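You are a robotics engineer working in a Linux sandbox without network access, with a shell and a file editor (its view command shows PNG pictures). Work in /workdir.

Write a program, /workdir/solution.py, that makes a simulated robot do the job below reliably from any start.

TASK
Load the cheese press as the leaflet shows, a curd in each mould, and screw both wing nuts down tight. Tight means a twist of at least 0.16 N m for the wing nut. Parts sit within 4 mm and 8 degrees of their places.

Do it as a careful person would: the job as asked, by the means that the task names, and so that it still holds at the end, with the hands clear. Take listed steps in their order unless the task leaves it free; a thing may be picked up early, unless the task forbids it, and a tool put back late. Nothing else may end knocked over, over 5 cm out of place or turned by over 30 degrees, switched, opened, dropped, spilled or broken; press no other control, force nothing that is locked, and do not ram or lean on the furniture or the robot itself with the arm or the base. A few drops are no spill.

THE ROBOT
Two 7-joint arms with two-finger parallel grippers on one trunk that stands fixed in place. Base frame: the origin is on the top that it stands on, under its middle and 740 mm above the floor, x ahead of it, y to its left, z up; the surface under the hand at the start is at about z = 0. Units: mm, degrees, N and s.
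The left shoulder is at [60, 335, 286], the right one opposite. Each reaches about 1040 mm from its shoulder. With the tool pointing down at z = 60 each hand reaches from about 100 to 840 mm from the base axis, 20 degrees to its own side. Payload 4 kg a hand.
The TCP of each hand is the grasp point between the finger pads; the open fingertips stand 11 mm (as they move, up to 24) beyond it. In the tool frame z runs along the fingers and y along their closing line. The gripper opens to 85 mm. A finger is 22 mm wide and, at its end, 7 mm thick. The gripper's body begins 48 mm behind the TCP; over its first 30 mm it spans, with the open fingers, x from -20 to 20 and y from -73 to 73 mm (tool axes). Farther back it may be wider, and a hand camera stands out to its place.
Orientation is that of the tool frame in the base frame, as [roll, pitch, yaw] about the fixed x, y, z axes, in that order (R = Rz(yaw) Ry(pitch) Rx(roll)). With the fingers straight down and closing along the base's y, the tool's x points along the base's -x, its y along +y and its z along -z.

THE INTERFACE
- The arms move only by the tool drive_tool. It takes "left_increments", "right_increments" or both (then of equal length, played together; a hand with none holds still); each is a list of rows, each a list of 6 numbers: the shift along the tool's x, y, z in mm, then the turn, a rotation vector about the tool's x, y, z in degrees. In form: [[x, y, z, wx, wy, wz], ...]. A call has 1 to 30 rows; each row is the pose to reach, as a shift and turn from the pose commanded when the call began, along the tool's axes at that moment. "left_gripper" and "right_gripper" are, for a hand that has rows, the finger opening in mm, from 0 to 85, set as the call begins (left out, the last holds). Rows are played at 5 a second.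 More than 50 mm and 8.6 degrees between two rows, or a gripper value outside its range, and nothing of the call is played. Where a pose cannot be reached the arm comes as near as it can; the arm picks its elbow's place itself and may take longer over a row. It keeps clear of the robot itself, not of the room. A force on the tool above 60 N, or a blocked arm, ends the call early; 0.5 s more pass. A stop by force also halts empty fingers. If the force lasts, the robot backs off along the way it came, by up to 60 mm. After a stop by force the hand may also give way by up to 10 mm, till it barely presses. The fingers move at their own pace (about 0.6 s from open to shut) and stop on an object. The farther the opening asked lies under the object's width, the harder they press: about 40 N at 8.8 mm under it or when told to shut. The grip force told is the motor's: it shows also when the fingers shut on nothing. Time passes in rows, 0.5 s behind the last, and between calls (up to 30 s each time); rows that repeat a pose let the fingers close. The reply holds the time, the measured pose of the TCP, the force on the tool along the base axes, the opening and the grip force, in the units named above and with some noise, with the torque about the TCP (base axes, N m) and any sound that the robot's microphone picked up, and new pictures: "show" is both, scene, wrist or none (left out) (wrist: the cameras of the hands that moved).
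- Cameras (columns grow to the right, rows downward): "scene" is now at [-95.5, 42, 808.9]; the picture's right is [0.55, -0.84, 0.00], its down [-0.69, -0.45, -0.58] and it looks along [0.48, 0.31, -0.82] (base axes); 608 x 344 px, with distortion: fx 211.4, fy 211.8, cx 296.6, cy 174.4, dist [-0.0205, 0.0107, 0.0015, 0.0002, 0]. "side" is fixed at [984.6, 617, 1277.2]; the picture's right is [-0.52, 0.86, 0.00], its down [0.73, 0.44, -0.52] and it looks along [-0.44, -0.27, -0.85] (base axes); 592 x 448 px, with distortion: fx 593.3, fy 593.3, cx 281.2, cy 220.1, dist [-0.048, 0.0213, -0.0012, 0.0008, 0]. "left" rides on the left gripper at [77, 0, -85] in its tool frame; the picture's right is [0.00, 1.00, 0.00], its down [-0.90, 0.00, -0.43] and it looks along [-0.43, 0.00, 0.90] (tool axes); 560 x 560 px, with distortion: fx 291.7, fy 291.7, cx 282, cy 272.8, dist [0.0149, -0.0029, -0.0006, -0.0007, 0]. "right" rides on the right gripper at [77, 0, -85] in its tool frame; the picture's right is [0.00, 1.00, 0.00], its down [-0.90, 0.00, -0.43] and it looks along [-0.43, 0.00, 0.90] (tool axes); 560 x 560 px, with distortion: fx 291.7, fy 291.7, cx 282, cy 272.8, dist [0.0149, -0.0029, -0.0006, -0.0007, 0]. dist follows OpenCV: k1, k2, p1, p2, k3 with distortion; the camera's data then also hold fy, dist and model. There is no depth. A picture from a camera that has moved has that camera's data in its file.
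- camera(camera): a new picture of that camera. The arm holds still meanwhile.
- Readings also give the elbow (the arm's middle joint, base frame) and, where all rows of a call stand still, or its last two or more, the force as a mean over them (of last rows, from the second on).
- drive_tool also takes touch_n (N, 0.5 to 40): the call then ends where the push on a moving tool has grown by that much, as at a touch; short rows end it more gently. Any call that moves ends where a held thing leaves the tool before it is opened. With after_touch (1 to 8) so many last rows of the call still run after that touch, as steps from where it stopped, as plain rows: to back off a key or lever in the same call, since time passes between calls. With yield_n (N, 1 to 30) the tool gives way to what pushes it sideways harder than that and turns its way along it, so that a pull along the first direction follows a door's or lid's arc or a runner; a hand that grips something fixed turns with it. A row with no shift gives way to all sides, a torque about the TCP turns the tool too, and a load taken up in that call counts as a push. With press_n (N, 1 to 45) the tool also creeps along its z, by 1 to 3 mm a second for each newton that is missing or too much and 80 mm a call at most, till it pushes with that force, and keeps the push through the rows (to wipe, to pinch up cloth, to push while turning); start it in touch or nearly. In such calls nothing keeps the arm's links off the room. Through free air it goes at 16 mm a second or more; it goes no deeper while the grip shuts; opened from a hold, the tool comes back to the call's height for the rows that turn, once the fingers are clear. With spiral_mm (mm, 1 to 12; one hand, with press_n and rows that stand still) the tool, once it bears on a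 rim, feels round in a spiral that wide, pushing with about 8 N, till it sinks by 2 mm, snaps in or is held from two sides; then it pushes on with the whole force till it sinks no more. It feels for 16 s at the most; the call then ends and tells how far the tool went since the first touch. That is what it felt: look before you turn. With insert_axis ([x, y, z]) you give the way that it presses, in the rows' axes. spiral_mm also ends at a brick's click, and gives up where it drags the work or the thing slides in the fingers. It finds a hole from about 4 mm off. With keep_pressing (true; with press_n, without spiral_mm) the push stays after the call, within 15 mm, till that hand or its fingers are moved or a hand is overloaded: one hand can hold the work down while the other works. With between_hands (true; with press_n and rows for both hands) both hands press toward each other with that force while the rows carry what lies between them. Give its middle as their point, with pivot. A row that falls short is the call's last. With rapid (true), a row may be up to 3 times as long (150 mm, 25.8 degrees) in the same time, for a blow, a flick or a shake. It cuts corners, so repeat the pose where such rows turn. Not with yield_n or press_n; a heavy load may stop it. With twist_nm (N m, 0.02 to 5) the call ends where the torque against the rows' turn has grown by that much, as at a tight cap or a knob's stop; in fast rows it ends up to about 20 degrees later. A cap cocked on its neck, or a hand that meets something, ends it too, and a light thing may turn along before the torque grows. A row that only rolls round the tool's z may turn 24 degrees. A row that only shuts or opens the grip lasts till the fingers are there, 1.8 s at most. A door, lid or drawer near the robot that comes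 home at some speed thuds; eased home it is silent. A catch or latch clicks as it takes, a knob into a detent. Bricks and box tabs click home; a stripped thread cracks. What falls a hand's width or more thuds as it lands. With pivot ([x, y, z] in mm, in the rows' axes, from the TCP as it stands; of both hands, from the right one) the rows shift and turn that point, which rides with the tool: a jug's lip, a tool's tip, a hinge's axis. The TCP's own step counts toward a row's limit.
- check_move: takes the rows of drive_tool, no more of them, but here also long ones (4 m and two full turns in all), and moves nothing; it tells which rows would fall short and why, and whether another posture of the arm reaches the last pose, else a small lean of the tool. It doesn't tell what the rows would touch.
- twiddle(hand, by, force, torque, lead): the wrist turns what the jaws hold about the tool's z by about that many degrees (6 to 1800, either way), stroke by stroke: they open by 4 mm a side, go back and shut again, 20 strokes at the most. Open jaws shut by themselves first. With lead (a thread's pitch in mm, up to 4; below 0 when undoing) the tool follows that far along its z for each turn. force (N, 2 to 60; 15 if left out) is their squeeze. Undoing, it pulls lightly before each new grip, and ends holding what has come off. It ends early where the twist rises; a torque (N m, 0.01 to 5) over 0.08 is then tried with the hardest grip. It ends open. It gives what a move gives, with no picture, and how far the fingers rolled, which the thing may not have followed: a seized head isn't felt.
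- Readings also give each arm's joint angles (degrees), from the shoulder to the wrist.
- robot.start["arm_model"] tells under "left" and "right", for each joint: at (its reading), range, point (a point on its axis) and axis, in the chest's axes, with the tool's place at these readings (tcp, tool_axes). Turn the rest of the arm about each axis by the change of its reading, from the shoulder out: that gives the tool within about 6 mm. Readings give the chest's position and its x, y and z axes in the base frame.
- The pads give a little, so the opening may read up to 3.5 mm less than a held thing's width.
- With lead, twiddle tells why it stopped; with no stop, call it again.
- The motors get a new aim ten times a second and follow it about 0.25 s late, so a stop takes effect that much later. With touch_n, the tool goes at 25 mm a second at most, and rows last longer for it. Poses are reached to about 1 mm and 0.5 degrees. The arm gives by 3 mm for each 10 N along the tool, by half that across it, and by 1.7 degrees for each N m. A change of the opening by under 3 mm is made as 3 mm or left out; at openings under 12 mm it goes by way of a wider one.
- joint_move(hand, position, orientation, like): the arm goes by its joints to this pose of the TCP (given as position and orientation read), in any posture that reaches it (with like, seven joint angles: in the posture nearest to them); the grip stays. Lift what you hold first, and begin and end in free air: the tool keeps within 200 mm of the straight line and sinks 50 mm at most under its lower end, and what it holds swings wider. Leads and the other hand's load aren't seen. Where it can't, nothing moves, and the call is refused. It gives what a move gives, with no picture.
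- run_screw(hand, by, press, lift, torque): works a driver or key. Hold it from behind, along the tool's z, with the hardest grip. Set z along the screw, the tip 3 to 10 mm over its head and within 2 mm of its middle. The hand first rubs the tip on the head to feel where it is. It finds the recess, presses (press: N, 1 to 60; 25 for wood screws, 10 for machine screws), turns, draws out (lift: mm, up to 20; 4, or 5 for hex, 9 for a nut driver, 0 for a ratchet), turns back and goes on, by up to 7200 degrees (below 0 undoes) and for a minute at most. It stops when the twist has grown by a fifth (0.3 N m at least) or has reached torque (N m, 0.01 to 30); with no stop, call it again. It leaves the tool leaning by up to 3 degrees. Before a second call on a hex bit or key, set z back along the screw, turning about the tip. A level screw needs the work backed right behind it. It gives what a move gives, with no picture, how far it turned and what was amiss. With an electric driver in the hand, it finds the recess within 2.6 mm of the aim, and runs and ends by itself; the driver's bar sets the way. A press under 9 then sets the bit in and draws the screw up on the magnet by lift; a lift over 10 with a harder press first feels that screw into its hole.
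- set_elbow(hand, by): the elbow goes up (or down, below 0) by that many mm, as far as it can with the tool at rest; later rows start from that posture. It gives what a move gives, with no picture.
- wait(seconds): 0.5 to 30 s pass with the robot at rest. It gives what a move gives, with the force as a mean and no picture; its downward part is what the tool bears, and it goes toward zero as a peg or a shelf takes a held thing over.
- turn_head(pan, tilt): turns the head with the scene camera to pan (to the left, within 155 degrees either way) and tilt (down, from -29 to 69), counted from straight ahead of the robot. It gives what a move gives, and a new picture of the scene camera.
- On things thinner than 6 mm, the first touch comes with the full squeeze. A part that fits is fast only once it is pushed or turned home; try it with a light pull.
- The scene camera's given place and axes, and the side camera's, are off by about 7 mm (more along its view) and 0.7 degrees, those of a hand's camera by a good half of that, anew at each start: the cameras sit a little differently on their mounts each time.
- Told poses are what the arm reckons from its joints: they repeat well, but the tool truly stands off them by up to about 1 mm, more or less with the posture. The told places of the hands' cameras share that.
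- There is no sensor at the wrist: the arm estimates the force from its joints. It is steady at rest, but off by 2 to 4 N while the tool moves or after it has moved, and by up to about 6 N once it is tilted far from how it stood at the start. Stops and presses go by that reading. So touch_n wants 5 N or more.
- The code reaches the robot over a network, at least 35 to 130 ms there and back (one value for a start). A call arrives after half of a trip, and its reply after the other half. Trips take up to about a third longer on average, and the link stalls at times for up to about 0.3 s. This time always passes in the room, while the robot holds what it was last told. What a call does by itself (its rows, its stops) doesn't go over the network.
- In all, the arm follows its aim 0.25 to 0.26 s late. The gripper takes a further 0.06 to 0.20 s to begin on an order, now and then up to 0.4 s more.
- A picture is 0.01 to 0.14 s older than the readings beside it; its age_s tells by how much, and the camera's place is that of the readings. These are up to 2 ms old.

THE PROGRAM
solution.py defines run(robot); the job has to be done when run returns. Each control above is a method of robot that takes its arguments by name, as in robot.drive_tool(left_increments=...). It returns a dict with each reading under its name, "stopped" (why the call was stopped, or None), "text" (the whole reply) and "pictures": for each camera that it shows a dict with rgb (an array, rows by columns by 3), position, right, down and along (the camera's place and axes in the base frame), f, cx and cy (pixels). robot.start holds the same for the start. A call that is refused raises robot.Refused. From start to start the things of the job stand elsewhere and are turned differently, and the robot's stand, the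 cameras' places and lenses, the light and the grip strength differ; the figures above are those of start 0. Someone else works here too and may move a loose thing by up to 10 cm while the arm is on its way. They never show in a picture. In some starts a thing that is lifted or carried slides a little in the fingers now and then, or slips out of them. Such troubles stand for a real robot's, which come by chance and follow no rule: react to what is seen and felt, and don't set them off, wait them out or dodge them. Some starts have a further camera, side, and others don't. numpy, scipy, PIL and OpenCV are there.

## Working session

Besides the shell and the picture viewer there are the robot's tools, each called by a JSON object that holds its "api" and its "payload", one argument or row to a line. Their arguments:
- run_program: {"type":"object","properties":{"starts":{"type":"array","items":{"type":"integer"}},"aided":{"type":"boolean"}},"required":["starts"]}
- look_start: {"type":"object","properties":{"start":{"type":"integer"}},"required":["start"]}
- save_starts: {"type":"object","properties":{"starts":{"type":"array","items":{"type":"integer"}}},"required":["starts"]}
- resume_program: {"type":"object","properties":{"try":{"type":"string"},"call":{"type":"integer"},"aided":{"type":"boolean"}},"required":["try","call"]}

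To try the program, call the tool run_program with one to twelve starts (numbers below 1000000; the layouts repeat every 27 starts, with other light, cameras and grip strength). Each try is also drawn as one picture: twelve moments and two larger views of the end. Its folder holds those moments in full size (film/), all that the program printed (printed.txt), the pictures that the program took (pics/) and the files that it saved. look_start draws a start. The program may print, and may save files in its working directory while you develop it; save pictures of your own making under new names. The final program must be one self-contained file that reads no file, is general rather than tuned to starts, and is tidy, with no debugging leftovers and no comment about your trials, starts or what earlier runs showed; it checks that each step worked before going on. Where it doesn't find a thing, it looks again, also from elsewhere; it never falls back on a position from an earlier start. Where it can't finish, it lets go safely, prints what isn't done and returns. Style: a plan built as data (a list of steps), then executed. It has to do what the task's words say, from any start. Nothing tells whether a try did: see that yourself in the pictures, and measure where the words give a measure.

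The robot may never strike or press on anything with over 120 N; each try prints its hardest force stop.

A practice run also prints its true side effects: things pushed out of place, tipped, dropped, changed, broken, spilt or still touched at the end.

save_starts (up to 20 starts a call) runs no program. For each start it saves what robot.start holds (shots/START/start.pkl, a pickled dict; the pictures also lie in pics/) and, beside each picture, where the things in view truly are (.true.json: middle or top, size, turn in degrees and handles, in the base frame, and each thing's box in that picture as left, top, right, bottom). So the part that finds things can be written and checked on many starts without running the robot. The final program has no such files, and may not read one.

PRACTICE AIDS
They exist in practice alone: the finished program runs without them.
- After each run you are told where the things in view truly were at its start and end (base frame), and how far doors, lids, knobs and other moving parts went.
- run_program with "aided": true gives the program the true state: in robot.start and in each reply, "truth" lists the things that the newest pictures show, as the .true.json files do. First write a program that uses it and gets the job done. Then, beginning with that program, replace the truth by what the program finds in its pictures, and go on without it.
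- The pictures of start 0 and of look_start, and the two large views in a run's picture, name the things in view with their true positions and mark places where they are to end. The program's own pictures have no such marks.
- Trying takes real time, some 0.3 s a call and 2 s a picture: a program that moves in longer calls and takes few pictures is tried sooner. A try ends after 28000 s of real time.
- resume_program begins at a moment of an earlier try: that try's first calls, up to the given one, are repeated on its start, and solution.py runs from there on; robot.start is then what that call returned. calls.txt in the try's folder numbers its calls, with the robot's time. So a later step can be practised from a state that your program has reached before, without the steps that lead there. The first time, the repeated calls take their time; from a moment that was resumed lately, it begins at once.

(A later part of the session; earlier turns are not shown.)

{"api": "run_program", "payload": {
  "starts": [2000,2001,2002,2003,2004,2005,2006,2007,2008,2009]
}}

```text
start 2000: the program ran to its end; ended at 1281 s after 724 calls; force stops 0; side effects: none; picture: runs/048_start2000/film.png
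truly, at the start (base frame, mm): cheese press base middle [344.0, -106.0, 109.0], turned -179.0 degrees; whey tray middle [213.0, 117.0, 10.0], turned -154.0 degrees; pressing bar middle [263.0, -373.0, 10.0], turned -87.0 degrees; cheese mould middle [213.0, 496.0, 35.0], turned 67.0 degrees; fresh curd middle [524.0, 427.0, 27.0], turned -5.0 degrees; cheese follower middle [166.0, 281.0, 22.0], turned 78.0 degrees; coil spring middle [305.0, -250.0, 20.0], turned -173.0 degrees; thick washer middle [442.0, -278.0, 4.0], turned 115.0 degrees; cheese mould middle [669.0, 225.0, 35.0], turned -88.0 degrees; fresh curd middle [330.0, 381.0, 27.0], turned 73.0 degrees; cheese follower middle [285.0, 285.0, 22.0], turned -157.0 degrees; coil spring middle [405.0, -503.0, 20.0], turned -106.0 degrees; thick washer middle [325.0, -459.0, 4.0], turned 104.0 degrees; wing nut middle [466.0, -209.0, 10.0], turned -6.0 degrees; wing nut middle [464.0, -359.0, 10.0], turned 120.0 degrees; leaflet middle [646.0, -322.0, 133.0], turned -85.0 degrees
truly, at the end (base frame, mm): cheese press base middle [344.0, -107.0, 109.0], turned -179.0 degrees; whey tray middle [343.0, -106.0, 45.0], turned -179.0 degrees; pressing bar middle [343.0, -107.0, 151.0], turned 1.0 degrees; cheese mould middle [383.0, -106.0, 74.0], turned -114.0 degrees; fresh curd middle [305.0, -108.0, 70.0], turned -78.0 degrees; cheese follower middle [383.0, -106.0, 119.0], turned 39.0 degrees; coil spring middle [231.0, -110.0, 181.0], turned -175.0 degrees; thick washer middle [232.0, -109.0, 205.0], turned 106.0 degrees; cheese mould middle [304.0, -107.0, 74.0], turned -139.0 degrees; fresh curd middle [382.0, -106.0, 70.0], turned 5.0 degrees; cheese follower middle [304.0, -107.0, 119.0], turned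 175.0 degrees; coil spring middle [455.0, -105.0, 181.0], turned -39.0 degrees; thick washer middle [456.0, -104.0, 205.0], turned 162.0 degrees; wing nut middle [232.0, -109.0, 221.0], turned 8.0 degrees; wing nut middle [456.0, -105.0, 221.0], turned 24.0 degrees; peg board middle [374.0, -327.0, 12.0], turned -86.0 degrees
fit the second wing nut: the fingers did not get hold of it
The press is loaded and both wing nuts are tight.

start 2001: the program ran to its end; ended at 1147 s after 682 calls; force stops 0; side effects: none; picture: runs/048_start2001/film.png
truly, at the start (base frame, mm): cheese press base middle [318.0, 122.0, 109.0], turned 77.0 degrees; whey tray middle [281.0, 419.0, 10.0], turned -92.0 degrees; pressing bar middle [254.0, -272.0, 10.0], turned 85.0 degrees; cheese mould middle [322.0, 632.0, 35.0], turned -84.0 degrees; fresh curd middle [161.0, 350.0, 27.0], turned 154.0 degrees; cheese follower middle [514.0, 206.0, 22.0], turned 15.0 degrees; coil spring middle [120.0, -111.0, 20.0], turned -51.0 degrees; thick washer middle [57.0, -92.0, 4.0], turned 3.0 degrees; cheese mould middle [387.0, 482.0, 35.0], turned -109.0 degrees; fresh curd middle [591.0, 444.0, 27.0], turned -145.0 degrees; cheese follower middle [381.0, 367.0, 22.0], turned -68.0 degrees; coil spring middle [400.0, -290.0, 20.0], turned -137.0 degrees; thick washer middle [88.0, -7.0, 4.0], turned -122.0 degrees; wing nut middle [457.0, 119.0, 10.0], turned 62.0 degrees; wing nut middle [248.0, -72.0, 10.0], turned -101.0 degrees; slate board middle [486.0, 433.0, 4.0], turned -90.0 degrees
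truly, at the end (base frame, mm): cheese press base middle [318.0, 122.0, 109.0], turned 77.0 degrees; whey tray middle [317.0, 122.0, 45.0], turned -103.0 degrees; pressing bar middle [318.0, 121.0, 151.0], turned 77.0 degrees; cheese mould middle [327.0, 161.0, 74.0], turned -168.0 degrees; fresh curd middle [327.0, 162.0, 70.0], turned 132.0 degrees; cheese follower middle [308.0, 82.0, 119.0], turned -15.0 degrees; coil spring middle [344.0, 231.0, 181.0], turned 21.0 degrees; thick washer middle [343.0, 231.0, 205.0], turned 71.0 degrees; cheese mould middle [308.0, 82.0, 74.0], turned -176.0 degrees; fresh curd middle [310.0, 82.0, 70.0], turned 157.0 degrees; cheese follower middle [326.0, 161.0, 119.0], turned -108.0 degrees; coil spring middle [293.0, 12.0, 181.0], turned -140.0 degrees; thick washer middle [292.0, 13.0, 205.0], turned -95.0 degrees; wing nut middle [343.0, 231.0, 221.0], turned 50.0 degrees; wing nut middle [293.0, 13.0, 221.0], turned 10.0 degrees; slate board middle [486.0, 433.0, 4.0], turned -90.0 degrees
The press is loaded and both wing nuts are tight.

start 2002: the program ran to its end; ended at 1253 s after 709 calls; force stops 0; side effects: none; picture: runs/048_start2002/film.png
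truly, at the start (base frame, mm): cheese press base middle [285.0, 55.0, 109.0], turned -101.0 degrees; whey tray middle [283.0, 457.0, 10.0], turned 81.0 degrees; pressing bar middle [31.0, -127.0, 10.0], turned 178.0 degrees; cheese mould middle [429.0, 431.0, 35.0], turned 39.0 degrees; fresh curd middle [466.0, 105.0, 27.0], turned -57.0 degrees; cheese follower middle [572.0, 59.0, 22.0], turned 172.0 degrees; coil spring middle [167.0, 58.0, 20.0], turned -8.0 degrees; thick washer middle [289.0, -423.0, 4.0], turned 92.0 degrees; cheese mould middle [370.0, 272.0, 35.0], turned -105.0 degrees; fresh curd middle [281.0, 308.0, 27.0], turned 42.0 degrees; cheese follower middle [432.0, -8.0, 22.0], turned 139.0 degrees; coil spring middle [292.0, -274.0, 20.0], turned 33.0 degrees; thick washer middle [250.0, -210.0, 8.0], turned -119.0 degrees; wing nut middle [367.0, -95.0, 10.0], turned -111.0 degrees; wing nut middle [329.0, -160.0, 10.0], turned 39.0 degrees; slate board middle [506.0, 308.0, 4.0], turned -103.0 degrees
truly, at the end (base frame, mm): cheese press base middle [286.0, 55.0, 109.0], turned -101.0 degrees; whey tray middle [286.0, 56.0, 45.0], turned 79.0 degrees; pressing bar middle [286.0, 56.0, 151.0], turned -101.0 degrees; cheese mould middle [294.0, 96.0, 74.0], turned -23.0 degrees; fresh curd middle [277.0, 16.0, 70.0], turned -81.0 degrees; cheese follower middle [294.0, 96.0, 119.0], turned 153.0 degrees; coil spring middle [307.0, 166.0, 181.0], turned -28.0 degrees; thick washer middle [307.0, 165.0, 205.0], turned 123.0 degrees; cheese mould middle [278.0, 17.0, 74.0], turned -128.0 degrees; fresh curd middle [295.0, 96.0, 70.0], turned 33.0 degrees; cheese follower middle [278.0, 17.0, 119.0], turned 154.0 degrees; coil spring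 middle [265.0, -54.0, 181.0], turned 41.0 degrees; thick washer middle [264.0, -56.0, 205.0], turned -109.0 degrees; wing nut middle [307.0, 165.0, 221.0], turned -48.0 degrees; wing nut middle [264.0, -55.0, 221.0], turned -59.0 degrees; leaflet middle [479.0, -314.0, 133.0], turned -99.0 degrees
The press is loaded and both wing nuts are tight.

start 2003: the program ran to its end; ended at 1397 s after 874 calls; force stops 0; side effects: none; picture: runs/048_start2003/film.png
truly, at the start (base frame, mm): cheese press base middle [550.0, -134.0, 109.0], turned 91.0 degrees; whey tray middle [202.0, -196.0, 10.0], turned 145.0 degrees; pressing bar middle [793.0, -164.0, 10.0], turned 7.0 degrees; cheese mould middle [17.0, 112.0, 35.0], turned -110.0 degrees; fresh curd middle [253.0, 108.0, 35.0], turned 131.0 degrees; cheese follower middle [422.0, 0.0, 22.0], turned -22.0 degrees; coil spring middle [396.0, -168.0, 20.0], turned 105.0 degrees; thick washer middle [698.0, -26.0, 12.0], turned -54.0 degrees; cheese mould middle [128.0, 19.0, 35.0], turned 28.0 degrees; fresh curd middle [438.0, 257.0, 27.0], turned -38.0 degrees; cheese follower middle [492.0, 150.0, 22.0], turned 129.0 degrees; coil spring middle [784.0, -95.0, 20.0], turned 9.0 degrees; thick washer middle [708.0, -261.0, 4.0], turned -103.0 degrees; wing nut middle [796.0, 20.0, 10.0], turned 8.0 degrees; wing nut middle [994.0, -93.0, 10.0], turned -88.0 degrees; slate board middle [201.0, 123.0, 4.0], turned -4.0 degrees
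truly, at the end (base frame, mm): cheese press base middle [551.0, -135.0, 109.0], turned 91.0 degrees; whey tray middle [550.0, -134.0, 45.0], turned -89.0 degrees; pressing bar middle [551.0, -134.0, 151.0], turned 91.0 degrees; cheese mould middle [550.0, -173.0, 74.0], turned 4.0 degrees; fresh curd middle [549.0, -94.0, 70.0], turned 91.0 degrees; cheese follower middle [549.0, -94.0, 119.0], turned -16.0 degrees; coil spring middle [553.0, -246.0, 181.0], turned 76.0 degrees; thick washer middle [548.0, -22.0, 205.0], turned -63.0 degrees; cheese mould middle [549.0, -94.0, 74.0], turned -25.0 degrees; fresh curd middle [551.0, -172.0, 70.0], turned -49.0 degrees; cheese follower middle [550.0, -173.0, 119.0], turned 100.0 degrees; coil spring middle [548.0, -22.0, 181.0], turned 23.0 degrees; thick washer middle [553.0, -246.0, 205.0], turned -94.0 degrees; wing nut middle [549.0, -23.0, 221.0], turned 34.0 degrees; wing nut middle [553.0, -247.0, 221.0], turned -106.0 degrees
fit the second curd: it slipped out of the fingers
fit the first follower: the follower is not where it was
fit the second wing nut: it lies otherwise than was thought
The press is loaded and both wing nuts are tight.

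start 2004: the program ran to its end; ended at 1212 s after 734 calls; force stops 0; side effects: none; picture: runs/048_start2004/film.png
truly, at the start (base frame, mm): cheese press base middle [318.0, -13.0, 109.0], turned -91.0 degrees; whey tray middle [282.0, 394.0, 10.0], turned -95.0 degrees; pressing bar middle [150.0, -352.0, 10.0], turned 89.0 degrees; cheese mould middle [584.0, 213.0, 35.0], turned 169.0 degrees; fresh curd middle [540.0, 79.0, 27.0], turned -25.0 degrees; cheese follower middle [406.0, 304.0, 22.0], turned -34.0 degrees; coil spring middle [218.0, -466.0, 20.0], turned 77.0 degrees; thick washer middle [340.0, -311.0, 12.0], turned 174.0 degrees; cheese mould middle [200.0, 188.0, 35.0], turned 10.0 degrees; fresh curd middle [446.0, 448.0, 27.0], turned 3.0 degrees; cheese follower middle [457.0, -10.0, 22.0], turned 33.0 degrees; coil spring middle [156.0, -169.0, 20.0], turned 113.0 degrees; thick washer middle [224.0, -183.0, 4.0], turned 159.0 degrees; wing nut middle [507.0, -81.0, 10.0], turned -177.0 degrees; wing nut middle [479.0, -158.0, 10.0], turned 145.0 degrees; leaflet middle [546.0, -445.0, 133.0], turned -95.0 degrees
truly, at the end (base frame, mm): cheese press base middle [319.0, -12.0, 109.0], turned -91.0 degrees; whey tray middle [319.0, -12.0, 45.0], turned -90.0 degrees; pressing bar middle [319.0, -13.0, 151.0], turned 89.0 degrees; cheese mould middle [318.0, -52.0, 74.0], turned 124.0 degrees; fresh curd middle [317.0, -53.0, 70.0], turned -54.0 degrees; cheese follower middle [320.0, 29.0, 119.0], turned -41.0 degrees; coil spring middle [319.0, 100.0, 181.0], turned -127.0 degrees; thick washer middle [320.0, 99.0, 205.0], turned -158.0 degrees; cheese mould middle [319.0, 29.0, 74.0], turned -8.0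 degrees; fresh curd middle [319.0, 30.0, 70.0], turned -64.0 degrees; cheese follower middle [318.0, -52.0, 119.0], turned 42.0 degrees; coil spring middle [317.0, -123.0, 181.0], turned 133.0 degrees; thick washer middle [317.0, -125.0, 205.0], turned 174.0 degrees; wing nut middle [317.0, -124.0, 221.0], turned 113.0 degrees; wing nut middle [320.0, 100.0, 221.0], turned 132.0 degrees; leaflet middle [546.0, -445.0, 133.0], turned -95.0 degrees
fit the second mould: the mould is not where it was
The press is loaded and both wing nuts are tight.

start 2005: the program ran to its end; ended at 1286 s after 754 calls; force stops 0; side effects: none; picture: runs/048_start2005/film.png
truly, at the start (base frame, mm): cheese press base middle [552.0, -160.0, 109.0], turned -164.0 degrees; whey tray middle [182.0, -161.0, 10.0], turned 64.0 degrees; pressing bar middle [804.0, -233.0, 10.0], turned 74.0 degrees; cheese mould middle [86.0, 144.0, 35.0], turned 148.0 degrees; fresh curd middle [377.0, 29.0, 27.0], turned 106.0 degrees; cheese follower middle [366.0, 276.0, 22.0], turned 116.0 degrees; coil spring middle [554.0, 119.0, 20.0], turned -32.0 degrees; thick washer middle [885.0, 83.0, 4.0], turned 2.0 degrees; cheese mould middle [219.0, 43.0, 35.0], turned -128.0 degrees; fresh curd middle [275.0, 330.0, 27.0], turned 164.0 degrees; cheese follower middle [472.0, 64.0, 22.0], turned 85.0 degrees; coil spring middle [521.0, 197.0, 20.0], turned 83.0 degrees; thick washer middle [619.0, 25.0, 4.0], turned -51.0 degrees; wing nut middle [771.0, 127.0, 10.0], turned -19.0 degrees; wing nut middle [781.0, 70.0, 10.0], turned 1.0 degrees; leaflet middle [789.0, 263.0, 133.0], turned -1.0 degrees
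truly, at the end (base frame, mm): cheese press base middle [553.0, -161.0, 109.0], turned -165.0 degrees; whey tray middle [554.0, -160.0, 45.0], turned -164.0 degrees; pressing bar middle [554.0, -160.0, 151.0], turned 16.0 degrees; cheese mould middle [517.0, -171.0, 74.0], turned 115.0 degrees; fresh curd middle [593.0, -149.0, 70.0], turned 81.0 degrees; cheese follower middle [517.0, -171.0, 119.0], turned 59.0 degrees; coil spring middle [446.0, -190.0, 181.0], turned -55.0 degrees; thick washer middle [662.0, -130.0, 205.0], turned -3.0 degrees; cheese mould middle [593.0, -148.0, 74.0], turned -179.0 degrees; fresh curd middle [516.0, -170.0, 70.0], turned 114.0 degrees; cheese follower middle [593.0, -148.0, 119.0], turned 62.0 degrees; coil spring middle [661.0, -130.0, 181.0], turned 70.0 degrees; thick washer middle [446.0, -191.0, 205.0], turned -62.0 degrees; wing nut middle [445.0, -190.0, 221.0], turned 18.0 degrees; wing nut middle [661.0, -131.0, 221.0], turned -91.0 degrees
fit the second follower: stopped in row 1 (right hand): the held thing left the tool; the commanded pose is now the measured one
fit the first wing nut: stopped in row 5 (right hand): the held thing left the tool; the commanded pose is now the measured one
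fit the second wing nut: it lies otherwise than was thought
The press is loaded and both wing nuts are tight.

start 2006: the program ran to its end; ended at 1221 s after 717 calls; force stops 0; side effects: none; picture: runs/048_start2006/film.png
truly, at the start (base frame, mm): cheese press base middle [292.0, 203.0, 109.0], turned -96.0 degrees; whey tray middle [220.0, 533.0, 10.0], turned 9.0 degrees; pressing bar middle [208.0, -101.0, 10.0], turned -90.0 degrees; cheese mould middle [624.0, 488.0, 35.0], turned 84.0 degrees; fresh curd middle [453.0, 273.0, 27.0], turned 155.0 degrees; cheese follower middle [575.0, 247.0, 22.0], turned 58.0 degrees; coil spring middle [340.0, -272.0, 20.0], turned 164.0 degrees; thick washer middle [401.0, -241.0, 4.0], turned -29.0 degrees; cheese mould middle [506.0, 673.0, 35.0], turned -72.0 degrees; fresh curd middle [429.0, 190.0, 27.0], turned -101.0 degrees; cheese follower middle [383.0, 417.0, 22.0], turned -85.0 degrees; coil spring middle [59.0, 92.0, 20.0], turned 49.0 degrees; thick washer middle [85.0, 202.0, 4.0], turned 114.0 degrees; wing nut middle [155.0, 177.0, 10.0], turned -59.0 degrees; wing nut middle [373.0, -158.0, 10.0], turned 121.0 degrees; slate board middle [496.0, 494.0, 4.0], turned -95.0 degrees
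truly, at the end (base frame, mm): cheese press base middle [293.0, 204.0, 109.0], turned -97.0 degrees; whey tray middle [293.0, 203.0, 45.0], turned -97.0 degrees; pressing bar middle [292.0, 204.0, 151.0], turned -98.0 degrees; cheese mould middle [298.0, 243.0, 74.0], turned 45.0 degrees; fresh curd middle [287.0, 165.0, 70.0], turned 132.0 degrees; cheese follower middle [299.0, 243.0, 119.0], turned 48.0 degrees; coil spring middle [279.0, 92.0, 181.0], turned -177.0 degrees; thick washer middle [278.0, 92.0, 205.0], turned -19.0 degrees; cheese mould middle [287.0, 164.0, 74.0], turned -138.0 degrees; fresh curd middle [299.0, 244.0, 70.0], turned -86.0 degrees; cheese follower middle [287.0, 164.0, 119.0], turned -132.0 degrees; coil spring middle [307.0, 315.0, 181.0], turned -36.0 degrees; thick washer middle [307.0, 314.0, 205.0], turned 78.0 degrees; wing nut middle [307.0, 315.0, 221.0], turned 67.0 degrees; wing nut middle [278.0, 92.0, 221.0], turned 16.0 degrees; slate board middle [496.0, 494.0, 4.0], turned -95.0 degrees
fit the first wing nut: the wing nut is not where it was
The press is loaded and both wing nuts are tight.

start 2007: the program ran to its end; ended at 1172 s after 695 calls; force stops 0; side effects: none; picture: runs/048_start2007/film.png
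truly, at the start (base frame, mm): cheese press base middle [261.0, -180.0, 109.0], turned -93.0 degrees; whey tray middle [214.0, 102.0, 10.0], turned 102.0 degrees; pressing bar middle [355.0, -496.0, 10.0], turned -78.0 degrees; cheese mould middle [173.0, 306.0, 35.0], turned 170.0 degrees; fresh curd middle [526.0, 261.0, 35.0], turned -170.0 degrees; cheese follower middle [532.0, 42.0, 22.0], turned -2.0 degrees; coil spring middle [413.0, -129.0, 20.0], turned -16.0 degrees; thick washer middle [609.0, -525.0, 4.0], turned -94.0 degrees; cheese mould middle [386.0, 207.0, 35.0], turned -108.0 degrees; fresh curd middle [323.0, 368.0, 27.0], turned -141.0 degrees; cheese follower middle [491.0, -62.0, 22.0], turned -76.0 degrees; coil spring middle [542.0, -597.0, 20.0], turned -157.0 degrees; thick washer middle [499.0, -535.0, 9.0], turned 95.0 degrees; wing nut middle [213.0, -426.0, 10.0], turned 144.0 degrees; wing nut middle [518.0, -291.0, 10.0], turned -141.0 degrees; leaflet middle [724.0, -407.0, 133.0], turned -77.0 degrees
truly, at the end (base frame, mm): cheese press base middle [261.0, -180.0, 109.0], turned -93.0 degrees; whey tray middle [261.0, -179.0, 45.0], turned 87.0 degrees; pressing bar middle [261.0, -180.0, 151.0], turned 87.0 degrees; cheese mould middle [263.0, -139.0, 74.0], turned 130.0 degrees; fresh curd middle [259.0, -218.0, 70.0], turned 130.0 degrees; cheese follower middle [263.0, -139.0, 119.0], turned 3.0 degrees; coil spring middle [255.0, -292.0, 181.0], turned -36.0 degrees; thick washer middle [255.0, -292.0, 205.0], turned -64.0 degrees; cheese mould middle [259.0, -219.0, 74.0], turned -141.0 degrees; fresh curd middle [264.0, -138.0, 70.0], turned 133.0 degrees; cheese follower middle [259.0, -219.0, 119.0], turned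 -101.0 degrees; coil spring middle [267.0, -68.0, 181.0], turned -78.0 degrees; thick washer middle [267.0, -68.0, 205.0], turned 164.0 degrees; wing nut middle [267.0, -68.0, 221.0], turned -49.0 degrees; wing nut middle [255.0, -292.0, 221.0], turned -100.0 degrees; peg board middle [446.0, -437.0, 12.0], turned -81.0 degrees
fit the second curd: the curd is not where it was
The press is loaded and both wing nuts are tight.

start 2008: the program ran to its end; ended at 1182 s after 706 calls; force stops 0; side effects: none; picture: runs/048_start2008/film.png
truly, at the start (base frame, mm): cheese press base middle [326.0, -154.0, 109.0], turned -76.0 degrees; whey tray middle [161.0, 142.0, 10.0], turned 33.0 degrees; pressing bar middle [224.0, -598.0, 10.0], turned 69.0 degrees; cheese mould middle [381.0, 167.0, 35.0], turned -79.0 degrees; fresh curd middle [598.0, 146.0, 27.0], turned 0.0 degrees; cheese follower middle [352.0, 78.0, 22.0], turned -63.0 degrees; coil spring middle [503.0, -24.0, 20.0], turned 134.0 degrees; thick washer middle [182.0, -329.0, 4.0], turned 13.0 degrees; cheese mould middle [111.0, -111.0, 35.0], turned -20.0 degrees; fresh curd middle [482.0, -111.0, 27.0], turned -167.0 degrees; cheese follower middle [616.0, -21.0, 22.0], turned -74.0 degrees; coil spring middle [386.0, -538.0, 28.0], turned 140.0 degrees; thick washer middle [453.0, -359.0, 4.0], turned 151.0 degrees; wing nut middle [447.0, -575.0, 10.0], turned 79.0 degrees; wing nut middle [384.0, -657.0, 10.0], turned 58.0 degrees; slate board middle [475.0, 108.0, 4.0], turned -89.0 degrees
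truly, at the end (base frame, mm): cheese press base middle [329.0, -154.0, 109.0], turned -76.0 degrees; whey tray middle [330.0, -153.0, 45.0], turned 104.0 degrees; pressing bar middle [330.0, -154.0, 151.0], turned 103.0 degrees; cheese mould middle [340.0, -191.0, 74.0], turned -101.0 degrees; fresh curd middle [321.0, -114.0, 70.0], turned -40.0 degrees; cheese follower middle [340.0, -191.0, 119.0], turned -95.0 degrees; coil spring middle [354.0, -262.0, 181.0], turned 102.0 degrees; thick washer middle [303.0, -44.0, 205.0], turned 78.0 degrees; cheese mould middle [321.0, -113.0, 74.0], turned -110.0 degrees; fresh curd middle [339.0, -191.0, 70.0], turned 173.0 degrees; cheese follower middle [321.0, -113.0, 119.0], turned -101.0 degrees; coil spring middle [303.0, -45.0, 181.0], turned -142.0 degrees; thick washer middle [354.0, -263.0, 205.0], turned 166.0 degrees; wing nut middle [303.0, -45.0, 221.0], turned -53.0 degrees; wing nut middle [355.0, -262.0, 221.0], turned -103.0 degrees; peg board middle [358.0, -456.0, 12.0], turned -81.0 degrees
The press is loaded and both wing nuts are tight.

start 2009: the program ran to its end; ended at 1466 s after 839 calls; force stops 0; side effects: none; picture: runs/048_start2009/film.png
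truly, at the start (base frame, mm): cheese press base middle [525.0, -132.0, 109.0], turned -108.0 degrees; whey tray middle [246.0, -74.0, 10.0], turned -13.0 degrees; pressing bar middle [815.0, -207.0, 10.0], turned -16.0 degrees; cheese mould middle [45.0, 133.0, 35.0], turned 28.0 degrees; fresh curd middle [535.0, 99.0, 27.0], turned 170.0 degrees; cheese follower middle [247.0, 44.0, 22.0], turned 163.0 degrees; coil spring middle [666.0, -21.0, 20.0], turned -45.0 degrees; thick washer middle [761.0, -104.0, 12.0], turned 29.0 degrees; cheese mould middle [86.0, -49.0, 35.0], turned -9.0 degrees; fresh curd middle [312.0, -262.0, 27.0], turned -74.0 degrees; cheese follower middle [457.0, 115.0, 22.0], turned 37.0 degrees; coil spring middle [813.0, 1.0, 20.0], turned 48.0 degrees; thick washer middle [652.0, -241.0, 4.0], turned 137.0 degrees; wing nut middle [786.0, -338.0, 10.0], turned -178.0 degrees; wing nut middle [957.0, -110.0, 10.0], turned 103.0 degrees; slate board middle [240.0, 135.0, 4.0], turned -12.0 degrees
truly, at the end (base frame, mm): cheese press base middle [528.0, -132.0, 109.0], turned -109.0 degrees; whey tray middle [529.0, -131.0, 45.0], turned -108.0 degrees; pressing bar middle [528.0, -132.0, 151.0], turned 71.0 degrees; cheese mould middle [542.0, -93.0, 74.0], turned 13.0 degrees; fresh curd middle [543.0, -93.0, 70.0], turned 154.0 degrees; cheese follower middle [542.0, -93.0, 119.0], turned 129.0 degrees; coil spring middle [493.0, -238.0, 181.0], turned -66.0 degrees; thick washer middle [563.0, -26.0, 205.0], turned 53.0 degrees; cheese mould middle [517.0, -169.0, 74.0], turned 43.0 degrees; fresh curd middle [516.0, -168.0, 70.0], turned -53.0 degrees; cheese follower middle [517.0, -169.0, 119.0], turned 11.0 degrees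; coil spring middle [563.0, -27.0, 181.0], turned 50.0 degrees; thick washer middle [492.0, -238.0, 205.0], turned 151.0 degrees; wing nut middle [492.0, -238.0, 221.0], turned -95.0 degrees; wing nut middle [563.0, -26.0, 221.0], turned -85.0 degrees
fit the tray: stopped in row 6 (left hand): the held thing left the tool; the commanded pose is now the measured one
fit the second mould: it would not go in
fit the second mould: it lies otherwise than was thought
fit the first washer: the washer is not where it was
The press is loaded and both wing nuts are tight.
```

```bash
cd /workdir; cat ok.py; ls runs/048_start2009 runs/048_start2009/film; tail -5 runs/048_start2009/calls.txt
```

```text
# ok.py NNN : summary of a batch from logs
import glob,sys,re
for r in sorted(glob.glob(f'runs/{sys.argv[1]}_*')):
    P=open(r+'/printed.txt').read().strip().split('\n'); print(r[5:],len(P)-1,P[-1][:60])
runs/048_start2009:
calls.txt
film
film.png
pics
printed.txt
solution.py

runs/048_start2009/film:
00_0s.png
01_38s.png
02_105s.png
03_150s.png
04_247s.png
05_344s.png
06_527s.png
07_730s.png
08_901s.png
09_1053s.png
10_1299s.png
11_1466s.png
835 1455.2 s drive_tool
836 1458.0 s drive_tool
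837 1460.5 s set_elbow
838 1463.3 s drive_tool
839 1466.1 s drive_tool
```

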